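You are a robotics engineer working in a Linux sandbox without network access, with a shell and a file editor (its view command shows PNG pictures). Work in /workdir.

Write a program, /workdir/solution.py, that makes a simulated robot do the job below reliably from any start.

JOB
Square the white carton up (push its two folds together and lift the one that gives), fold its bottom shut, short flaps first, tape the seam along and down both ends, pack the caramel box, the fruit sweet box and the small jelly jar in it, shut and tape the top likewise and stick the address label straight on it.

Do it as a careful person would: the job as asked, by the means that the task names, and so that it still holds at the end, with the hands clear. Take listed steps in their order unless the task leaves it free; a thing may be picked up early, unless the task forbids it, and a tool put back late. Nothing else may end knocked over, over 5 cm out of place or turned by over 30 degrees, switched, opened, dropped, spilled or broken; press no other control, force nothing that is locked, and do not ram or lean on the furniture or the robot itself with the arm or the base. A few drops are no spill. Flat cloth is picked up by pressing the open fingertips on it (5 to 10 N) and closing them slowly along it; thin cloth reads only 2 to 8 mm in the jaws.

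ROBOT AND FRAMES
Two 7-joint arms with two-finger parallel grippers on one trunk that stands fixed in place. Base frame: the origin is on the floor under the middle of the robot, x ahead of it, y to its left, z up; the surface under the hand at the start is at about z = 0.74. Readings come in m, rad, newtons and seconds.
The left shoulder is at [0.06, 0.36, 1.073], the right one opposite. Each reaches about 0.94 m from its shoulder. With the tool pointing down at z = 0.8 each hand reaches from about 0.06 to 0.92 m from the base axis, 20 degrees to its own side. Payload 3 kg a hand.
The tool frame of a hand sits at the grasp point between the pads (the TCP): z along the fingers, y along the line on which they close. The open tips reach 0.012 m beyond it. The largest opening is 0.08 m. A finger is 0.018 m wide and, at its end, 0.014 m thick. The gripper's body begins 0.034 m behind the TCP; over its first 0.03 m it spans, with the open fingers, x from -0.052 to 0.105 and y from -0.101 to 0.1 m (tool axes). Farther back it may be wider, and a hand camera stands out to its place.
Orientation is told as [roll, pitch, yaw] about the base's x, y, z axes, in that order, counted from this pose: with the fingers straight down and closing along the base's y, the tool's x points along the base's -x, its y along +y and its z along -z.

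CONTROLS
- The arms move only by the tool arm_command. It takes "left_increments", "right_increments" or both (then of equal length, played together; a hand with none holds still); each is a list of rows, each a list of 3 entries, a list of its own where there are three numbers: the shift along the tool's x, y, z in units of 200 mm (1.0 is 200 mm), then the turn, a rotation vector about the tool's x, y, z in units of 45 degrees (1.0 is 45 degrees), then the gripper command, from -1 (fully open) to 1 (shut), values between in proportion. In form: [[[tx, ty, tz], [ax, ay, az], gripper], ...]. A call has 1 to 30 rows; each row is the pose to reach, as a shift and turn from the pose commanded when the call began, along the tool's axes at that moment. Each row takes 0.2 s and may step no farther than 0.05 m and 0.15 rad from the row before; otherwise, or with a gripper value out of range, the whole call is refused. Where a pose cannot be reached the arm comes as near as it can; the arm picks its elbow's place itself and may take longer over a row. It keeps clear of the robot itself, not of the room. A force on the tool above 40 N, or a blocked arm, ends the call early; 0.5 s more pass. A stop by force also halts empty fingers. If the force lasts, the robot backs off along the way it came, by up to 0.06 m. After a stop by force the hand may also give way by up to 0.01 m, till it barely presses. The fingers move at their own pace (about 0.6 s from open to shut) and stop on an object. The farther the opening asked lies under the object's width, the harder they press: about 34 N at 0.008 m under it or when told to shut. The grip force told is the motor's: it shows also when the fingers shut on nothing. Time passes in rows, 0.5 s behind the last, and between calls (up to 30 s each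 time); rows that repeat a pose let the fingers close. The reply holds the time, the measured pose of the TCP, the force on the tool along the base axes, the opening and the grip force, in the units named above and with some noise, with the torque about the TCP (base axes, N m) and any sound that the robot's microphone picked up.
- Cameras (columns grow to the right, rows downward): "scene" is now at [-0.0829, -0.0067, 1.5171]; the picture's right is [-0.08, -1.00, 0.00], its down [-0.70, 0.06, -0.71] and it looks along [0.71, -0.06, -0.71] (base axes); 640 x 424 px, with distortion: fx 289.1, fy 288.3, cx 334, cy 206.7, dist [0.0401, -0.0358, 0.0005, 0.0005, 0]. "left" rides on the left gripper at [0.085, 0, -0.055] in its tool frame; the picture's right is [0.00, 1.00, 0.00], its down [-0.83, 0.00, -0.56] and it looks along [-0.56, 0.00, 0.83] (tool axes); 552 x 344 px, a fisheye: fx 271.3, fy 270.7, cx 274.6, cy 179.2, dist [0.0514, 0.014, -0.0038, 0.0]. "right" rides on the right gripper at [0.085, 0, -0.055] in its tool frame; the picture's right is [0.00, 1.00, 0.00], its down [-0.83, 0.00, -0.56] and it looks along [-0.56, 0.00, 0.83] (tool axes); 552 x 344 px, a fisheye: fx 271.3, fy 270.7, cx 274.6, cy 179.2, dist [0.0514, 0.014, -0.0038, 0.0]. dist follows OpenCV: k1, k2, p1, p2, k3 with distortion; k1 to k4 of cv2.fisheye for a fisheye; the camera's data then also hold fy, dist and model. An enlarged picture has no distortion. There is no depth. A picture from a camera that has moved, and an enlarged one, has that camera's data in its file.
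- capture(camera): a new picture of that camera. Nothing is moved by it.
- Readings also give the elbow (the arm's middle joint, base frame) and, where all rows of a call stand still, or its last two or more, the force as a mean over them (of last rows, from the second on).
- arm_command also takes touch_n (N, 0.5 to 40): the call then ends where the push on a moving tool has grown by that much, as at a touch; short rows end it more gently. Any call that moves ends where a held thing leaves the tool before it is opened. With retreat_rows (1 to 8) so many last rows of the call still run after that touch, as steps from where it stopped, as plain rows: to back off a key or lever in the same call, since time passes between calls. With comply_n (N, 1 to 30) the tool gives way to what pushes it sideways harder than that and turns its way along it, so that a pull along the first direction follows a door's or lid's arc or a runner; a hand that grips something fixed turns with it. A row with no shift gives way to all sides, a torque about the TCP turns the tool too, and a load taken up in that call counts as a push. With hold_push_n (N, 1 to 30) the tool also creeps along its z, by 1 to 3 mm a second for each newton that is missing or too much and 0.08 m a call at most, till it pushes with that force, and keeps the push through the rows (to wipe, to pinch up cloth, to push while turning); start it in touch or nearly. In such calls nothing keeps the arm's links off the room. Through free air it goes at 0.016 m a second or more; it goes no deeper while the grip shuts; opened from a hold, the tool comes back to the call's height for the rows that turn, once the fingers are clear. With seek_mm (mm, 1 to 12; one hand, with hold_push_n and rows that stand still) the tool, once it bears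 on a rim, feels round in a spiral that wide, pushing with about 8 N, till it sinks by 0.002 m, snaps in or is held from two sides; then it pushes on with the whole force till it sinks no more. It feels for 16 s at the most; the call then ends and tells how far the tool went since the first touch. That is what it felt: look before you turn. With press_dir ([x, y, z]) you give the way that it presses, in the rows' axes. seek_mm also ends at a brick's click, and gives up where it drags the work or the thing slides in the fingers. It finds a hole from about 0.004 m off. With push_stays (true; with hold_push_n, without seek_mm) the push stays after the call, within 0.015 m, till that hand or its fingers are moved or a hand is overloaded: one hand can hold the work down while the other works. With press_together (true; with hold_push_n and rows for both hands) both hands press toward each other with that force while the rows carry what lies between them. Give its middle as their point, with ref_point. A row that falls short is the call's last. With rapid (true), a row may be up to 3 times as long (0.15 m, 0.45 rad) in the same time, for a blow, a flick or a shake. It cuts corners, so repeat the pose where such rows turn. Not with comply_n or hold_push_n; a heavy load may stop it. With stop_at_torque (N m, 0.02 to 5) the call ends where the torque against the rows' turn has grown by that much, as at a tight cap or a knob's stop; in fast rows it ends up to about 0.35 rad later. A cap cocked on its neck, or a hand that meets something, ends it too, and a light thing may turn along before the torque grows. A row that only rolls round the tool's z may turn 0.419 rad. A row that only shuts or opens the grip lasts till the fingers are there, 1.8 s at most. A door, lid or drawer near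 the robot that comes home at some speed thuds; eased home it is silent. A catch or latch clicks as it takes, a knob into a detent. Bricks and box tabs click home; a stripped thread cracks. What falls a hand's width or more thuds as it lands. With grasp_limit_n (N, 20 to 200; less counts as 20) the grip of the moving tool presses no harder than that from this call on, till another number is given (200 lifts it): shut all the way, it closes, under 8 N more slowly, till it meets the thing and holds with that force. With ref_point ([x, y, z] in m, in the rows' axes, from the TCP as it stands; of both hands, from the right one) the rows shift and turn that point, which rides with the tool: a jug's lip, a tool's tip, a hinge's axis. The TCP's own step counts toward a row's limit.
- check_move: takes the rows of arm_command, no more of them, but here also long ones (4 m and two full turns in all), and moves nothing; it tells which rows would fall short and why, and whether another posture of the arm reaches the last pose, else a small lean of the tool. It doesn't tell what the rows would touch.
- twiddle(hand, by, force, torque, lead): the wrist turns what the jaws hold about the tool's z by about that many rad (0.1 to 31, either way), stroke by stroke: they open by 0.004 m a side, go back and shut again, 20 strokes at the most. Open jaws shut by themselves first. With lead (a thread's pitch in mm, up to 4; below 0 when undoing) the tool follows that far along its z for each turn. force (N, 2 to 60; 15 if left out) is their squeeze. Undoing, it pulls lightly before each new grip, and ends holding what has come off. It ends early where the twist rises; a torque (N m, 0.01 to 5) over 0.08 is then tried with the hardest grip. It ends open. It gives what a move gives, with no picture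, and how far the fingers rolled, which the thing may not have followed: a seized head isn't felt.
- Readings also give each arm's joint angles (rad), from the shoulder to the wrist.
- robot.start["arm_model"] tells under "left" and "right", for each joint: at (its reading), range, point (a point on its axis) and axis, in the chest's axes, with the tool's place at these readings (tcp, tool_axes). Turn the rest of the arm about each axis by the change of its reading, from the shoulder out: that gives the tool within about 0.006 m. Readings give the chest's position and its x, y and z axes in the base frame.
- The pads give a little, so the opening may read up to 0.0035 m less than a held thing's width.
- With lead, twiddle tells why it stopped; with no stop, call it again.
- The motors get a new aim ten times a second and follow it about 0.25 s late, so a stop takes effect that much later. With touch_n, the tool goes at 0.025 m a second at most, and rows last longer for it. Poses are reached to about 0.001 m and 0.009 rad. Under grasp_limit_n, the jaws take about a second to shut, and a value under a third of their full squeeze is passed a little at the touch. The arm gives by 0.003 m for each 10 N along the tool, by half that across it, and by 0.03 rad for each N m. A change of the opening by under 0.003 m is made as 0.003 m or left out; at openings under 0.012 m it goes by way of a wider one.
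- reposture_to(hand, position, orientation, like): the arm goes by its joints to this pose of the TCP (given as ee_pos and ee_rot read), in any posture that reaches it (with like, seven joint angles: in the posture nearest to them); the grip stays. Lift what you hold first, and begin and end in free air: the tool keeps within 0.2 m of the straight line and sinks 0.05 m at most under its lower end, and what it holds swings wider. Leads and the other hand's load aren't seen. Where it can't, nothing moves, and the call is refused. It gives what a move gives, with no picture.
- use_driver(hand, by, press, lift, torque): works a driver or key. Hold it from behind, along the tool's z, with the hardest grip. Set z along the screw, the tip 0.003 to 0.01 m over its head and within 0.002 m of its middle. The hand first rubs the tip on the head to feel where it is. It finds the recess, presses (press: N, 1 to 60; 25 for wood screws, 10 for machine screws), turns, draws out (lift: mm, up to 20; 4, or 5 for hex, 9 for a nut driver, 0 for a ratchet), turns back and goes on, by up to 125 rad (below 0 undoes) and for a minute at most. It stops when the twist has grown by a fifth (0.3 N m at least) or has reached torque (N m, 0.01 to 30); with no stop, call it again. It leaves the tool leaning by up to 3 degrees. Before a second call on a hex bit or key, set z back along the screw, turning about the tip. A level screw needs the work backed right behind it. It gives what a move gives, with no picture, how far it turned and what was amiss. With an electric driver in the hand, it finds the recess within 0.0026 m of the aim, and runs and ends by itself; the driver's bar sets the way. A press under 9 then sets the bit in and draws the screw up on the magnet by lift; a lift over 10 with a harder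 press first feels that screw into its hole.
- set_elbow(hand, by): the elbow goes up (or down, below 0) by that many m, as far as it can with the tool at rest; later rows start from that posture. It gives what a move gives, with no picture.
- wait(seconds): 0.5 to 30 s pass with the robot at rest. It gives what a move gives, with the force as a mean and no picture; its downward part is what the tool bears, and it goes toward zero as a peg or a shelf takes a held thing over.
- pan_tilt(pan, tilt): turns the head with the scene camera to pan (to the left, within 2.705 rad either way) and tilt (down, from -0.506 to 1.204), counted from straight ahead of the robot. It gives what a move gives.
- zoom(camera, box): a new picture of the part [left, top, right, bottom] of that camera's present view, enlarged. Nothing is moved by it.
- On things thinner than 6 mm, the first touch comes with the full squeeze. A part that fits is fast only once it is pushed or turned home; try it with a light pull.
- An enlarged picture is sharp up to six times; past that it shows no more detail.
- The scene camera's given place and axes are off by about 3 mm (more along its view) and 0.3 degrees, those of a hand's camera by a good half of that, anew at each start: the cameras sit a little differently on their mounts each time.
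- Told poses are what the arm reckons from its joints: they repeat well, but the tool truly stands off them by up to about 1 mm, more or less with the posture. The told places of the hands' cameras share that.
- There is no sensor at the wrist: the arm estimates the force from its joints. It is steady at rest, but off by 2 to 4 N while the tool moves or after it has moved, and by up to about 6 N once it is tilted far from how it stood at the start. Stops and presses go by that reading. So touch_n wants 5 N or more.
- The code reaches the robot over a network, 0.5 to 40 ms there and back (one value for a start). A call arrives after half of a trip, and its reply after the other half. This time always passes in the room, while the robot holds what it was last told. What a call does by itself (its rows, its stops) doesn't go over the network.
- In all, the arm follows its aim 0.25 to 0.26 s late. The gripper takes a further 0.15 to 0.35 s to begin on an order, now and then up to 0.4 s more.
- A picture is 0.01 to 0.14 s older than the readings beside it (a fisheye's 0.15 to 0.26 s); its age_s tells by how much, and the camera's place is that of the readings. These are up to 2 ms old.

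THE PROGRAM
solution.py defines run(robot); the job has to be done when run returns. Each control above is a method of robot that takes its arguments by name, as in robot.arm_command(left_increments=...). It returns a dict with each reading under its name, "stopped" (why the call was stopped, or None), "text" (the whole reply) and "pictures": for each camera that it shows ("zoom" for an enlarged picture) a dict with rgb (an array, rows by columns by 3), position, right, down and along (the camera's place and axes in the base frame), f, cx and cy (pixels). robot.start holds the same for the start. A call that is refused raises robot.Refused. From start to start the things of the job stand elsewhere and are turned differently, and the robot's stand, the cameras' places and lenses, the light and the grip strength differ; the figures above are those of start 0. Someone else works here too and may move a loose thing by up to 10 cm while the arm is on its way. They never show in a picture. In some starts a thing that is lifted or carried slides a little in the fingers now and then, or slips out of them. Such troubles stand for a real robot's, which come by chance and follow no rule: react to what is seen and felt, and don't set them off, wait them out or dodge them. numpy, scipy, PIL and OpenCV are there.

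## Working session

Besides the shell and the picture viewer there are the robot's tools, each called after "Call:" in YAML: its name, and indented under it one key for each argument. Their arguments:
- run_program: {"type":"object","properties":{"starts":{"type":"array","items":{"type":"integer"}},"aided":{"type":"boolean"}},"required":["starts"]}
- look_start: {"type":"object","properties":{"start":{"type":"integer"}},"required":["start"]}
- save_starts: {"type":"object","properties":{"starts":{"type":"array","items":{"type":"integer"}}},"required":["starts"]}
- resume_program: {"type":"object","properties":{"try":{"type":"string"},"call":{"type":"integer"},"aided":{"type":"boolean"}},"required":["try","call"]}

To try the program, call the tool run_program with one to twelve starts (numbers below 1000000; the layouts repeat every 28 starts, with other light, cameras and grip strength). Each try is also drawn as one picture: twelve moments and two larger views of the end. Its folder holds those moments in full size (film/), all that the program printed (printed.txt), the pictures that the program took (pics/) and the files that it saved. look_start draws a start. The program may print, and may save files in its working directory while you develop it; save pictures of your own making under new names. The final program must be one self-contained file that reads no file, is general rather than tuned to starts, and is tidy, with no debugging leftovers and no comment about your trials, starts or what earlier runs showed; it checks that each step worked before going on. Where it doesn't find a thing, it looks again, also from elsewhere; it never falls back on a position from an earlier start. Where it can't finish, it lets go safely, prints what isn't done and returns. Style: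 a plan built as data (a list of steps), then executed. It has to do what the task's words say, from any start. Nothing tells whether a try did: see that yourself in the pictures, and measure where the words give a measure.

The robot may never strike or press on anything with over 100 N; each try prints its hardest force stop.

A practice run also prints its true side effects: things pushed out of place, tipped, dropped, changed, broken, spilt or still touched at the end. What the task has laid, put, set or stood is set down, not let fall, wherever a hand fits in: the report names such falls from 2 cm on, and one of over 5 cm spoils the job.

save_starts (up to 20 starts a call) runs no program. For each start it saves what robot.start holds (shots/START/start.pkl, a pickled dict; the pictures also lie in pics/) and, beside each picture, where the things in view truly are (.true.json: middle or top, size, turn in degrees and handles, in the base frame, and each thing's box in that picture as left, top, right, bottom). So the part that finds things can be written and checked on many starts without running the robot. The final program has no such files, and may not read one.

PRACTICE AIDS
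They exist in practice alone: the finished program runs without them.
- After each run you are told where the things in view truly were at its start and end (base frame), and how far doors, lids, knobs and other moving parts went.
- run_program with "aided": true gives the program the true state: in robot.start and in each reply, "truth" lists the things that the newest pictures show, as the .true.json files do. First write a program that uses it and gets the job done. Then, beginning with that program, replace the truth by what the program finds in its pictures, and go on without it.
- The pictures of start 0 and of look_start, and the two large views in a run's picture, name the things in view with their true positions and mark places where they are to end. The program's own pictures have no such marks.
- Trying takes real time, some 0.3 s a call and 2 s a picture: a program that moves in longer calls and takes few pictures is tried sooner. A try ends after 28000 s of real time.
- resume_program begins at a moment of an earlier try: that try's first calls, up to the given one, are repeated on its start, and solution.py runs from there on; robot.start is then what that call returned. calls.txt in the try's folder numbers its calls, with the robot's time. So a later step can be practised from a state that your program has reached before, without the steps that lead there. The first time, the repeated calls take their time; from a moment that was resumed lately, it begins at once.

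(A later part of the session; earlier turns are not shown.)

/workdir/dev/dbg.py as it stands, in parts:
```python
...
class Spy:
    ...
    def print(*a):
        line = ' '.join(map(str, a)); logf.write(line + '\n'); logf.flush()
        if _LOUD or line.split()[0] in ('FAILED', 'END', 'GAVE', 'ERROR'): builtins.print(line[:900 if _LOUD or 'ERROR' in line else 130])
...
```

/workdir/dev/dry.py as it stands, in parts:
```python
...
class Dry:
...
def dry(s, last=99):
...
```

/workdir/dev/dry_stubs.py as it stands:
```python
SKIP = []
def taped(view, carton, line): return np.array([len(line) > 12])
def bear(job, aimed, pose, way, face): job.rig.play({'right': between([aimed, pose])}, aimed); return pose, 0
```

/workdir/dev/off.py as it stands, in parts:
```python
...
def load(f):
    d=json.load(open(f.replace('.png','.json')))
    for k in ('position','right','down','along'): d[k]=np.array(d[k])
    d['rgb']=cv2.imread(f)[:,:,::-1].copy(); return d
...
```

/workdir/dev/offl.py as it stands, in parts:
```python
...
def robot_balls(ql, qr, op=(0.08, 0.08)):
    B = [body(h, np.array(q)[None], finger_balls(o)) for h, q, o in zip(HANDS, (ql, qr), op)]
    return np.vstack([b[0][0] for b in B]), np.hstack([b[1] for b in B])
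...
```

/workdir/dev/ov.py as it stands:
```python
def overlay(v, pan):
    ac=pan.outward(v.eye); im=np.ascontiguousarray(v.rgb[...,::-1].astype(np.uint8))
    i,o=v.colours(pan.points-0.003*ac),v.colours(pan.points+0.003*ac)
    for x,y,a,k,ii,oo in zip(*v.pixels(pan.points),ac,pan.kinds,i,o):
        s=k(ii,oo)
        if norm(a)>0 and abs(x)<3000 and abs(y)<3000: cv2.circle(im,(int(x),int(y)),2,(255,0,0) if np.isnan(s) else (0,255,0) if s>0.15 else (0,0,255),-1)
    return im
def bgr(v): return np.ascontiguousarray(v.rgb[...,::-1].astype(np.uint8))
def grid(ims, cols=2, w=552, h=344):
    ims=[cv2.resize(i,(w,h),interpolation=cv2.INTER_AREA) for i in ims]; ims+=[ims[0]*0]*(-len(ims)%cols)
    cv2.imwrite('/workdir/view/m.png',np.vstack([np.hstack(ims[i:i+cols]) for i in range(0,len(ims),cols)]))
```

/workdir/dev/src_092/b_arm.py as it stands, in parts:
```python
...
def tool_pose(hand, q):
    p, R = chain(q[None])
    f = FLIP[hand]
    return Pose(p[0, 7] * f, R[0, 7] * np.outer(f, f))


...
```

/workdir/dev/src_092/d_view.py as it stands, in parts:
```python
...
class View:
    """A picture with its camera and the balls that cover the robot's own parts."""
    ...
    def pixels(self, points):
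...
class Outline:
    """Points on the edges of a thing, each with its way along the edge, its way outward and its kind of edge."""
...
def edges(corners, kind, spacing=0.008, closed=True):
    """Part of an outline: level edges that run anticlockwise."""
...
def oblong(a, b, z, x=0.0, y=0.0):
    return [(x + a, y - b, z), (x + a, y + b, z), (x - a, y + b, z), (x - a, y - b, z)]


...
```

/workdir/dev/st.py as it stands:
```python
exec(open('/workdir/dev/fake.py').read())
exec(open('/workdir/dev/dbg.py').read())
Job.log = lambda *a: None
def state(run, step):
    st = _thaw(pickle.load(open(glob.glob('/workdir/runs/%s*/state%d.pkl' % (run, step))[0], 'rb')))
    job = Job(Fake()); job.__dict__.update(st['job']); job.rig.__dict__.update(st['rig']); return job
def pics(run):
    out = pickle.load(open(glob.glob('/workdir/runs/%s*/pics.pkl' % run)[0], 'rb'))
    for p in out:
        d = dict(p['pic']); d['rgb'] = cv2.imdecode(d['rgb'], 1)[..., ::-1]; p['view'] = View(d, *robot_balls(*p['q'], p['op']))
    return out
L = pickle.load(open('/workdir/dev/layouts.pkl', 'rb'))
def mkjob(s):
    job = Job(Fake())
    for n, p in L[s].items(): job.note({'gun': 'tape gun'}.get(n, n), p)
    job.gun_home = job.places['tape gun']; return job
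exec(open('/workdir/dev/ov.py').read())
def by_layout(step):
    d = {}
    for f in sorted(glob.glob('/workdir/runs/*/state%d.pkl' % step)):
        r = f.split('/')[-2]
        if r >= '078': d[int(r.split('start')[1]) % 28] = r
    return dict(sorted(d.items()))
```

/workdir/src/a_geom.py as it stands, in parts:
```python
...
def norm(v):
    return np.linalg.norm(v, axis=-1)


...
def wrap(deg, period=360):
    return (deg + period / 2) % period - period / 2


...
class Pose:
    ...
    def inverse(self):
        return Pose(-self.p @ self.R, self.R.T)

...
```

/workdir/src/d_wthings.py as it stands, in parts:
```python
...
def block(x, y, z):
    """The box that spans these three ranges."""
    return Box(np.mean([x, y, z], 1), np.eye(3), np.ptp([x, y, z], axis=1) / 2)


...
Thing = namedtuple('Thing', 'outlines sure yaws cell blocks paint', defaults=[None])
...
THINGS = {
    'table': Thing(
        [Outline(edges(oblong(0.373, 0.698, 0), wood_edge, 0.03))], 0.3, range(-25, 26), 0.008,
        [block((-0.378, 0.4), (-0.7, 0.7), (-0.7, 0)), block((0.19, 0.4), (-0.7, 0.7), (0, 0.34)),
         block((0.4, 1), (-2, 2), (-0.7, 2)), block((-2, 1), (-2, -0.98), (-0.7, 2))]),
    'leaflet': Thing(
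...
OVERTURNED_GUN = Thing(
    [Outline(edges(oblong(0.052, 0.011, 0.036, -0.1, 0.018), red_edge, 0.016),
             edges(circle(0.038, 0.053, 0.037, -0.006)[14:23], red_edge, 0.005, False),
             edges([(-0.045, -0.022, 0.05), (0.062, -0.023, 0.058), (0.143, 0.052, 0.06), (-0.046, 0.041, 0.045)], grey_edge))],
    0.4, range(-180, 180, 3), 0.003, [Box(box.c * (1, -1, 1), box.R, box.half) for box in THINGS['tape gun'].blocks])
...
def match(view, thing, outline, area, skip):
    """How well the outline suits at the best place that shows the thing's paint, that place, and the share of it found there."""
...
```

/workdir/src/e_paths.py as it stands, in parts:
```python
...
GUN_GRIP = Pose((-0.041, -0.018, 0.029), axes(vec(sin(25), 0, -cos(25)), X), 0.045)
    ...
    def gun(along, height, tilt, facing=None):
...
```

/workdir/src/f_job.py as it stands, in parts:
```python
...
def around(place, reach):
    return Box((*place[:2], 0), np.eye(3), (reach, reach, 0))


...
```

```bash
cd /workdir && for r in 84 101; do awk '/^== /{s=$0} /passed its limit/{print s; print substr($0,1,70); print substr(p,1,100)} {p=$0}' runs/093_start$r/log.txt; done; sed -n '/== 29/,$p' runs/093_start96/log.txt | grep -v "MOVED.*\(box\|jar\)" | cut -c1-110 | head -24; echo; sed -n '/== 23/,$p' runs/093_start98/log.txt | grep -v "MOVED.*\(box\|jar\)\|sight" | cut -c1-110 | head -48
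```

```text
== 10 take the tape gun #152 t=358 real 584
  STOP #161 stopped in row 17 (right hand): the force on the tool pass
  find tape gun [ 0.694 -0.327  4.028] 0.53 0.90 ERR -3,1/0.0
== 10 take the tape gun #177 t=420 real 725
  STOP #186 stopped in row 17 (right hand): the force on the tool pass
  find tape gun [  0.739  -0.501 -10.793] 0.56 0.88 ERR -2,1/0.2
== 29 slide the parcel aside #688 t=1479 real 2195
== 30 fetch the tape gun #688 t=1479 real 2195
  find tape gun [ 0.788 -0.393 11.888] 0.88 0.93 ERR 0,1/-0.1
#699 grasp 0.0221 F [ 2. -2. -0.] [-0. 1. 2.] th=88.4 c=[0.632 0.085 0.795] yaw=-53.1 tilt=0.3
== 31 slide the tape gun back #706 t=1518 real 2235
FAILED 31 #706 the right arm finds no way there ['slide_gun', 'slide', 'reach_for']
== 31 slide the tape gun back #709 t=1524 real 2240
FAILED 31 #709 the right arm finds no way there ['slide_gun', 'slide', 'reach_for']
== 31 slide the tape gun back #709 t=1524 real 2240
FAILED 31 #709 the right arm finds no way there ['slide_gun', 'slide', 'reach_for']
== 31 slide the tape gun back #709 t=1524 real 2240
FAILED 31 #709 the right arm finds no way there ['slide_gun', 'slide', 'reach_for']
GAVE UP
END #709 real 2240

== 23 put the tape gun down again #454 t=991 real 1457
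  !SLIP #459 red tape gun [ 28. -15.  42.] [  8. -16.  55.] -29.0 42
  !SLIP #462 red tape gun [  8. -16.  55.] [ 25. -17.  43.] -6.0 0
  !SLIP #464 red tape gun [ 25. -17.  43.] [  9. -16.  54.] -6.0 23
FAILED 23 #464 the tape gun has not come down on the table as it should ['lay_gun', 'put']
== 23 put the tape gun down again #466 t=1016 real 1489
  !SLIP #469 red tape gun [  9. -16.  54.] [ 24. -17.  43.] -6.0 0
  !SLIP #471 red tape gun [ 24. -17.  43.] [  7. -17.  54.] -5.0 23
FAILED 23 #471 the tape gun has not come down on the table as it should ['lay_gun', 'put']
== 23 put the tape gun down again #473 t=1032 real 1510
  !SLIP #474 red tape gun [  7. -17.  54.] [-176. -116.  298.] -93.0 174
  STOP #474 stopped (right hand): the held thing left the tool; the commanded pose is now the measured one
  SOUND #474 thud
FAILED 23 #474 the right arm was stopped on its way ['lay_gun', 'put', 'approach']
  find tape gun [  0.701  -0.612 -88.052] 0.72 0.80 ERR 23,-20/4.9
  find tape gun [  0.696  -0.599 -89.253] 0.75 0.82 ERR 0,-3/-0.3
  find tape gun [  0.698  -0.598 -89.735] 0.76 0.72 ERR 3,-3/-0.7
== 23 put the tape gun down again #484 t=1046 real 1534
== 24 check the top tape #484 t=1046 real 1534
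FAILED 24 #492 the tape does not cover the seam and both ends []
== 21 take the tape gun again #496 t=1065 real 1557
#505 grasp 0.0221 F [1. 1. 0.] [3. 0. 1.]
  !MOVED #506 red tape gun [ 0.699 -0.59   0.768] [0.697, -0.499, 0.93] -90.0 108
  !MOVED #507 red tape gun [ 0.697 -0.499  0.93 ] [0.698, -0.497, 0.96] -90.0 108
  !SLIP #511 red tape gun [-81. -18. 111.] [-60. -18. 126.] 114.0 114
  !SLIP #512 red tape gun [-60. -18. 126.] [ 21. -18. 142.] -179.0 112
  !SLIP #513 red tape gun [ 21. -18. 142.] [ 28. -17. 141.] -179.0 100
#513 hanging F [-0. -0. -0.] [ 1. -1. -3.] bt=78 rt=95 th=90.1 c=[0.582 0.041 0.795] yaw=-51.4 tilt=0.1
  !SLIP #515 red tape gun [ 28. -17. 141.] [ -2. -17. 147.] 0.0 73
  !SLIP #516 red tape gun [ -2. -17. 147.] [ 43. -18. 140.] -1.0 54
  !SLIP #517 red tape gun [ 43. -18. 140.] [107. -18.  99.] 0.0 25
  !SLIP #518 red tape gun [107. -18.  99.] [132. -17.  63.] 0.0 6
  !SLIP #519 red tape gun [132. -17.  63.] [135. -18.  58.] 0.0 4
  !SLIP #520 red tape gun [135. -18.  58.] [138. -17.  48.] 0.0 0
#520 landed F [ 1. -1. 1.] [ 1. -3. -0.] bt=78 ft=79 lt=94 rt=95 th=90.1 c=[0.581 0.041 0.795] yaw=-51.3 tilt=
  find tape gun [ 0.668 -0.254  0.254] 0.86 0.90 ERR 9,-3/0.3
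  find tape gun [ 0.656 -0.248 -0.301] 0.74 0.72 ERR -3,3/-0.3
  find tape gun [ 0.655 -0.247 -0.466] 0.74 0.67 ERR -4,4/-0.5
  find tape gun [ 0.659 -0.248  0.172] 0.88 0.95 ERR 0,3/0.2
#554 grasp 0.0221 F [ 1. -2. 0.] [ 1. -2. 0.] bt=78 ft=79 lt=94 rt=95 th=90.1 c=[0.581 0.041 0.795] yaw=-51.3 
== 22 tape the top #555 t=1194 real 1702
#562 pushed left [-0.0012 0.0015 -0. ] F [2. 0. 0.] [ 2. -0. -3.] bt=78 ft=79 lt=94 rt=95 th=90.1 c=[0.581 0.0
  !SLIP #570 red tape gun [ 37. -18.  17.] [ 218. -148.  287.] 121.0 91
  STOP #570 stopped (right hand): the held thing left the tool; the commanded pose is now the measured one
  SOUND #570 thud, thud
FAILED 22 #570 the right arm was stopped on its way ['poise_gun', '<genexpr>', 'travel']
  !SLIP #571 red tape gun [ 218. -148.  287.] [-51. 217. 405.] 119.0 90
  find tape gun [  0.863  -0.523 143.935] 0.57 0.52 ERR -97,41/24.9
```

```bash
cd /workdir; cat > /tmp/a.py <<'E'
exec(open('/workdir/dev/st.py').read())
ims=[]
for r,n in (('093_start98',571),('092_start84',452)):
    P=[p for p in pics(r) if p['n']>n]; k=0
    for p in P:
        t=P[-1]['T']['red tape gun']; c=np.array(t['centre']); v=p['view']; x,y=v.pixels(c); h,w,_=v.rgb.shape
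        R=int(0.19*v.data['f']/norm(c-v.eye))
        if (c-v.eye)@v.R[2]>0 and 30<x<w-30 and 30<y<h-30 and R>80 and k<4:
            k+=1; print(r,p['n'],p['cam'],v.eye.round(2),{a:b for a,b in t.items() if a not in('box','name')} if k==1 else '')
            im=cv2.copyMakeBorder(bgr(v),R,R,R,R,0)[int(y):int(y)+2*R,int(x):int(x)+2*R]; ims.append(im)
grid(ims,4,330,330)
E
python3 /tmp/a.py
```

```text
093_start98 577 scene [-0.08 -0.01  1.52] {'centre': [0.96, -0.564, 0.789], 'size': [0.307, 0.125, 0.058], 'yaw': 119.0, 'tilt': 90, 'foot_top_z': [0.676, 0.903], 'handles': [[1.006, -0.646, 0.772]]}
093_start98 581 right [ 0.69 -0.67  1.07] 
093_start98 583 right [ 0.72 -0.62  1.07] 
092_start84 461 right [ 0.42 -0.09  1.15] {'centre': [0.684, -0.377, 0.786], 'size': [0.307, 0.125, 0.058], 'yaw': 9.0, 'tilt': 90, 'foot_top_z': [0.706, 0.865], 'handles': [[0.594, -0.391, 0.758]]}
092_start84 475 scene [-0.09 -0.01  1.51] 
092_start84 478 right [ 0.65 -0.34  1.02] 
092_start84 491 right [ 0.54 -0.32  1.07] 
```

View /workdir/view/m.png

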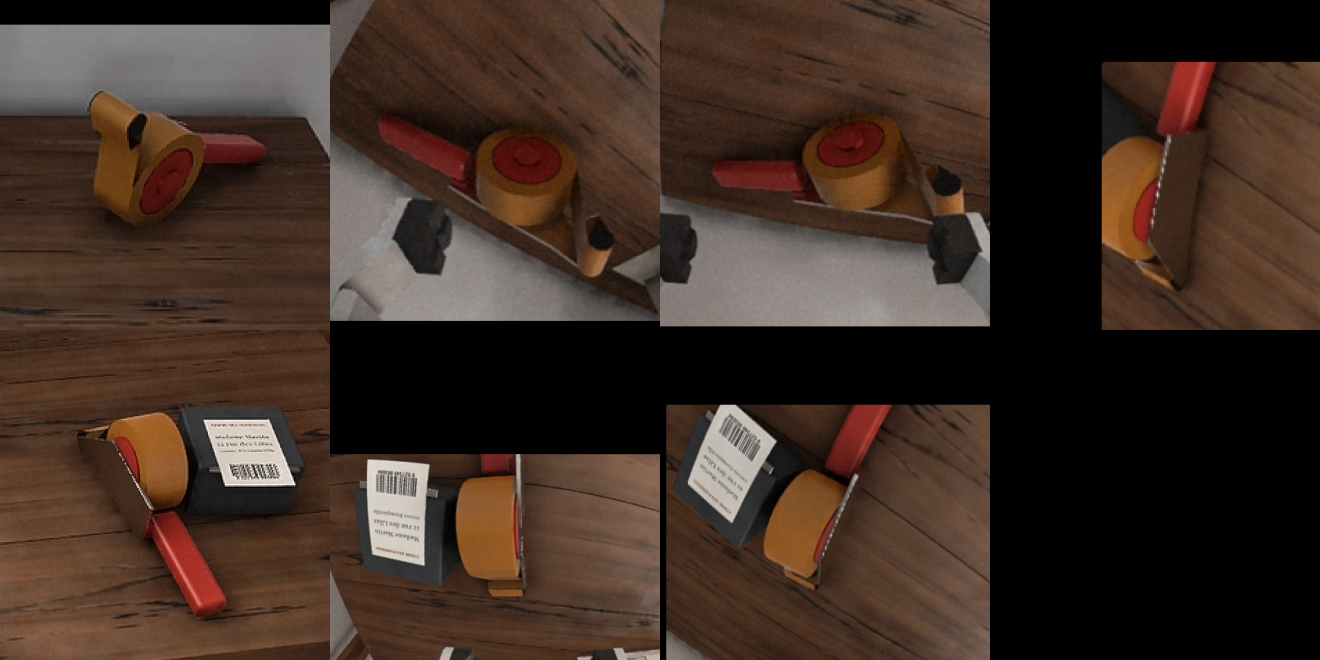

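```bash
cd /workdir && cat > /tmp/a.py <<'E'
import sys
__name__='x'
exec(open('/workdir/dev/dry.py').read())
_r=Dry.reposture_to
def rr(s,hand,like,**k):
    if s.job.rig.load[hand] and hand=='right' and 'label' not in s.tag:
        if getattr(s,'lt','')!=s.tag: s.out.append('\n '+s.tag[:14]+':'); s.lt=s.tag
        g=(tool_pose(hand,np.array(like))@GUN_GRIP.inverse()).p
        s.out.append('(%.2f %.2f %.2f|%.1f)'%(*g,np.abs(s.q[hand]-like)[:6].max()))
    return _r(s,hand,like,**k)
Dry.reposture_to=rr
for s in map(int,sys.argv[1:]): dry(s,12)
E
export OMP_NUM_THREADS=1; (python3 /tmp/a.py 14 6 1 > /tmp/o1 2>&1 & python3 /tmp/a.py 8 0 > /tmp/o2 2>&1; wait); cat /tmp/o1 /tmp/o2 | sed 's/0\././g'; grep "^56[3-9] \|^570 " runs/093_start98/calls.txt | tr '\n' ';'
```

```text
14 (choose wh 20s) C F 
 tape the botto: (.63 -.26 .90|.5) (.63 -.27 .93|.5) (.62 -.29 .94|.5) (.66 -.18 .93|.6) (.70 -.12 .99|.6) (.77 -.17 1.07|.6) 12 2.0 
 put the tape g: (.58 .32 1.07|.5) (.64 .35 1.08|.5) (.62 .29 1.13|.5) (.62 .18 1.08|.5) (.63 -.01 1.01|.5) (.60 -.25 .96|.5) (.63 -.26 .91|.7) (.62 -.26 .84|.7) #188 52rad 68deg 35s
6 (choose wh 18s) J C F 
 tape the botto: (.73 -.33 .85|.4) (.74 -.18 .89|.4) (.77 -.17 1.07|.4) 19 1.6 
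 put the tape g: (.55 .29 1.07|.4) (.61 .33 1.08|.4) (.71 .11 1.05|.7) (.72 -.21 .96|.7) (.70 -.35 .84|.3) #184 49rad 68deg 31s
1 (choose wh 17s) J C F 
 set the tape g: (.76 -.29 .86|.5) (.77 -.49 .92|.5) (.76 -.50 .84|.2) 
 tape the botto: (.78 -.58 .93|.4) (.78 -.67 1.12|.4) (.80 -.56 1.00|.5) (.80 -.48 .95|.5) (.81 -.44 .98|.5) (.80 -.30 .96|.5) (.77 -.19 1.07|.5) 22 2.0 
 put the tape g: (.46 .20 1.10|.2) (.56 .14 1.25|.3) (.74 -.14 1.17|.4) (.67 -.25 1.00|.7) (.58 -.30 .93|.7) (.57 -.29 .95|.7) (.66 -.31 1.06|.7) (.77 -.49 .84|.7) #234 67rad 96deg 34s
8 (choose wh 39s) J C F 
 tape the botto: (.66 -.23 .91|.5) (.65 -.25 .94|.5) (.69 -.15 .95|.5) (.72 -.10 1.01|.5) (.78 -.12 1.07|.5) 12 2.0 
 put the tape g: (.46 .29 1.01|.2) (.40 .24 1.26|.4) (.49 .18 1.14|.3) (.62 .20 1.05|.4) (.59 .38 1.22|.6) (.62 .40 1.09|.6) (.56 .40 1.26|.6) (.60 .27 1.13|.6) (.67 -.08 .95|.6) (.66 -.23 .84|.5) #202 56rad 71deg 52s
0 C F 
 tape the botto: (.66 -.32 .89|.5) (.66 -.33 .94|.5) (.73 -.21 1.02|.7) (.77 -.18 1.07|.7) 12 2.0 
 put the tape g: (.58 .30 1.07|.5) (.64 .34 1.08|.5) (.68 .23 1.10|.5) (.70 .06 1.04|.5) (.68 -.16 .96|.5) (.66 -.31 .84|.5) #180 48rad 68deg 24s
563 1208.8 s arm_command;564 1210.6 s reposture_to;565 1212.3 s reposture_to;566 1212.4 s capture;567 1215.1 s reposture_to;568 1219.6 s reposture_to;569 1221.2 s reposture_to;570 1222.7 s reposture_to;
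```

```bash
cd /workdir && cat > dev/mkgun.py <<'E'
exec(open('/workdir/dev/st.py').read())
out=[]
for r in ('093_start98','092_start84','092_start92','089_start77','089_start79','084_start34','087_start40'):
    try: P=pickle.load(open(glob.glob('runs/%s*/pics.pkl'%r)[0],'rb'))
    except Exception as e: print(r,e); continue
    log=open(glob.glob('runs/%s*/log.txt'%r)[0]).read(); import re
    drops=[int(n) for n in re.findall(r'STOP #(\d+) .*right hand\): the held',log)] or [P[0]['n']-1]
    for i,p in enumerate(P):
        if any(d<p['n']<d+(45 if '84' in r else 16) for d in drops):
            p['run']=r; p['t']=P[min(i+3,len(P)-1)]['T']['red tape gun'] if p['cam']=='scene' else p['T']['red tape gun']; out.append(p)
pickle.dump(out,open('/tmp/gun.pkl','wb'))
E
python3 dev/mkgun.py; cat > /tmp/g.py <<'E'
exec(open('/workdir/dev/st.py').read())
G=[]
for p in pickle.load(open('/tmp/gun.pkl','rb')):
    d = dict(p['pic']); d['rgb'] = cv2.imdecode(d['rgb'], 1)[..., ::-1]; v=p['view'] = View(d, *robot_balls(*p['q'], p['op']))
    c=np.array(p['t']['centre']); x,y=v.pixels(c); h,w,_=v.rgb.shape
    if (c-v.eye)@v.R[2]>0 and 40<x<w-40 and 40<y<h-40 and c[2]<0.8: G.append(p)
E
cat > /tmp/a.py <<'E'
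exec(open('/tmp/g.py').read())
HANDLE=Thing([Outline(edges(oblong(0.052,0.0165,0.035),red_edge))],0.4,range(0,180,3),0.003,[block((-0.052,0.052),(-0.0165,0.0165),(0,0.06))])
for p in G:
    t=p['t']; c=np.array(t['centre']); r=[match(p['view'],th,th.outlines[0],around(c,0.2),[]) for th in (THINGS['tape gun'],OVERTURNED_GUN,HANDLE)]
    print(p['run'],p['n'],p['cam'][0],t['tilt'],*['%.2f/%.2f'%(s,sh) for s,_,sh in r],(1000*(r[2][1][:2]-t['handles'][0][:2])).round(),round(wrap(r[2][1][2]-t['yaw'],180)))
E
python3 /tmp/a.py | sed 's/_start/_/; s/0\././g' | tr -s ' '
```

```text
093_98 477 s 174 .57/.57 .66/.79 .83/.91 [-22. 15.] 5
093_98 479 s 176 .58/.55 .70/.81 .84/.71 [-22. 11.] -1
093_98 482 r 174 .41/.33 .76/.80 .43/.35 [-9. 9.] -14
093_98 484 r 176 .41/.32 .76/.72 .43/.32 [-7. 1.] -12
093_98 488 l 176 .00/.00 .43/.47 .00/.00 [-216. -294.] 89
093_98 575 s 90 .57/.48 .35/.39 .87/.79 [-47. 79.] 16
093_98 577 s 90 .54/.38 .34/.36 .92/.62 [-51. 81.] 25
093_98 581 r 90 .73/.73 .34/.35 .66/.65 [-5. -3.] -15
093_98 583 r 90 .58/.50 .33/.38 .71/.62 [-8. -2.] -13
092_84 473 s 90 .57/.53 .46/.42 .83/.56 [25. 11.] -4
092_84 475 s 90 .57/.32 .52/.37 .81/.76 [-24. 14.] -8
092_84 478 r 90 .21/.36 .45/.38 .38/.40 [10. 2.] -3
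092_84 482 s 90 .56/.50 .48/.39 .84/.50 [34. 11.] -5
092_84 487 l 90 .38/.47 .28/.20 .87/1.00 [-7. 56.] -11
092_84 491 r 90 .35/.33 .48/.33 .72/.92 [22. 6.] -4
092_84 493 r 90 .62/.43 .51/.33 .76/.47 [144. 19.] 24
092_92 188 s 6 .25/.27 .50/.46 .47/.62 [-66. -87.] -40
092_92 189 s 6 .26/.27 .51/.47 .56/.50 [-95. -87.] -40
092_92 190 s 6 .27/.18 .50/.46 .57/.47 [-93. -87.] -42
092_92 193 l 6 .40/.30 .42/.39 .86/.74 [-21. 5.] -3
092_92 195 l 6 .39/.28 .43/.39 .87/.76 [-22. 5.] -3
089_77 85 s 0 .85/.75 .43/.33 .76/.76 [-22. 1.] 2
089_77 87 s 0 .86/.68 .49/.29 .81/.56 [-22. 1.] 3
089_77 94 l 0 .73/.70 .44/.43 .78/.47 [-13. 1.] 0
089_77 95 r 0 .86/.82 .44/.30 .75/.50 [-7. -7.] 1
089_77 496 s 176 .46/.50 .63/.83 .71/.91 [-34. 13.] 5
089_77 498 s 176 .48/.50 .68/.85 .88/.85 [-34. 14.] 8
089_77 499 s 176 .47/.40 .64/.85 .74/.97 [-34. 14.] 4
089_77 500 s 176 .47/.60 .64/.84 .75/.97 [-34. 14.] 5
089_79 465 l 0 .77/.90 .52/.36 .83/.88 [-18. 16.] 0
089_79 466 r 0 .87/.75 .45/.37 .88/.76 [-18. 2.] 1
089_79 468 l 0 .41/.67 .46/.48 .39/.53 [176. -33.] 4
084_34 175 s 176 .36/.30 .60/.76 .42/.41 [ 27. -9.] -17
084_34 176 s 176 .39/.32 .65/.61 .42/.47 [ 3. -89.] -23
084_34 177 s 176 .39/.33 .64/.69 .43/.38 [ 3. -89.] -22
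084_34 180 r 176 .48/.37 .68/.66 .66/.56 [-22. -4.] 6
084_34 182 r 176 .47/.33 .68/.69 .65/.56 [-22. -5.] 4
084_34 186 r 176 .21/.22 .80/.70 .27/.21 [ 15. -11.] -28
084_34 195 r 180 .46/.40 .90/.80 .76/.47 [-8. 5.] -1
087_40 86 r 0 .76/.78 .44/.40 .56/.50 [19. 4.] 8
087_40 90 r 0 .58/.92 .39/.38 .34/.24 [98. 3.] 4
```

```bash
cd /workdir && ls && wc -c src/* && cat dev/mk.sh dev/final.sh dev/dry.sh
```

```text
__pycache__
dev
pics
runs
shots
solution.py
src
start0
view
  3996 src/a_geom.py
  5156 src/b_arm.py
 14205 src/c_rig.py
 11367 src/d_view.py
  7337 src/d_wthings.py
 14368 src/e_paths.py
 15151 src/f_job.py
 36683 src/g_steps.py
  2488 src/h_plan.py
110751 total
#!/bin/bash
# mk.sh LAST [run-prefix step [extra file]] : dev build; resumes before that step of that run
cd /workdir; { cat src/[a-y]*.py dev/dbg.py; echo "_LAST = ${1:-99}"; echo "_LOUD = ${LOUD:-0}"; } > solution.py
if [ -n "$2" ] && [ "$2" != - ]; then python3 - $2 $3 <<'P'
import sys,glob,pickle,base64,zlib
d=glob.glob('runs/%s*'%sys.argv[1])[0]; b=open('%s/state%s.pkl'%(d,sys.argv[2]),'rb').read(); st=pickle.loads(b)
open('solution.py','a').write('_STATE = %r\n'%base64.b64encode(zlib.compress(b)).decode())
print('resume',d[5:],st['n'],'t',st['t'],[l for l in open(d+'/calls.txt').read().split('\n') if l.startswith('%d '%st['n'])])
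P
else echo "_STATE = None" >> solution.py; fi
[ -n "$4" ] && cat $4 >> solution.py; python3 -m py_compile solution.py
#!/bin/bash
# final build: src without the dev log lines
cd /workdir; python3 - <<'P'
import glob,re
s=''.join(open(f).read() for f in sorted(glob.glob('src/*.py')))
s=s.replace("    def log(self, *words):\n        pass\n\n","")
s=re.sub(r"(?m)^ *(job|self)\.log\(.*\n","",s)
open('solution.py','w').write(s)
P
python3 -m py_compile solution.py && wc solution.py; grep -n "log(" solution.py | grep -v np.log
#!/bin/bash
cd /workdir; export OMP_NUM_THREADS=1; echo "$@" | tr ' ' '\n' | xargs -P2 -n1 python3 dev/dry.py 2>&1 | grep -v '^    ' | tail -40 | sort -un | cut -c1-260
```

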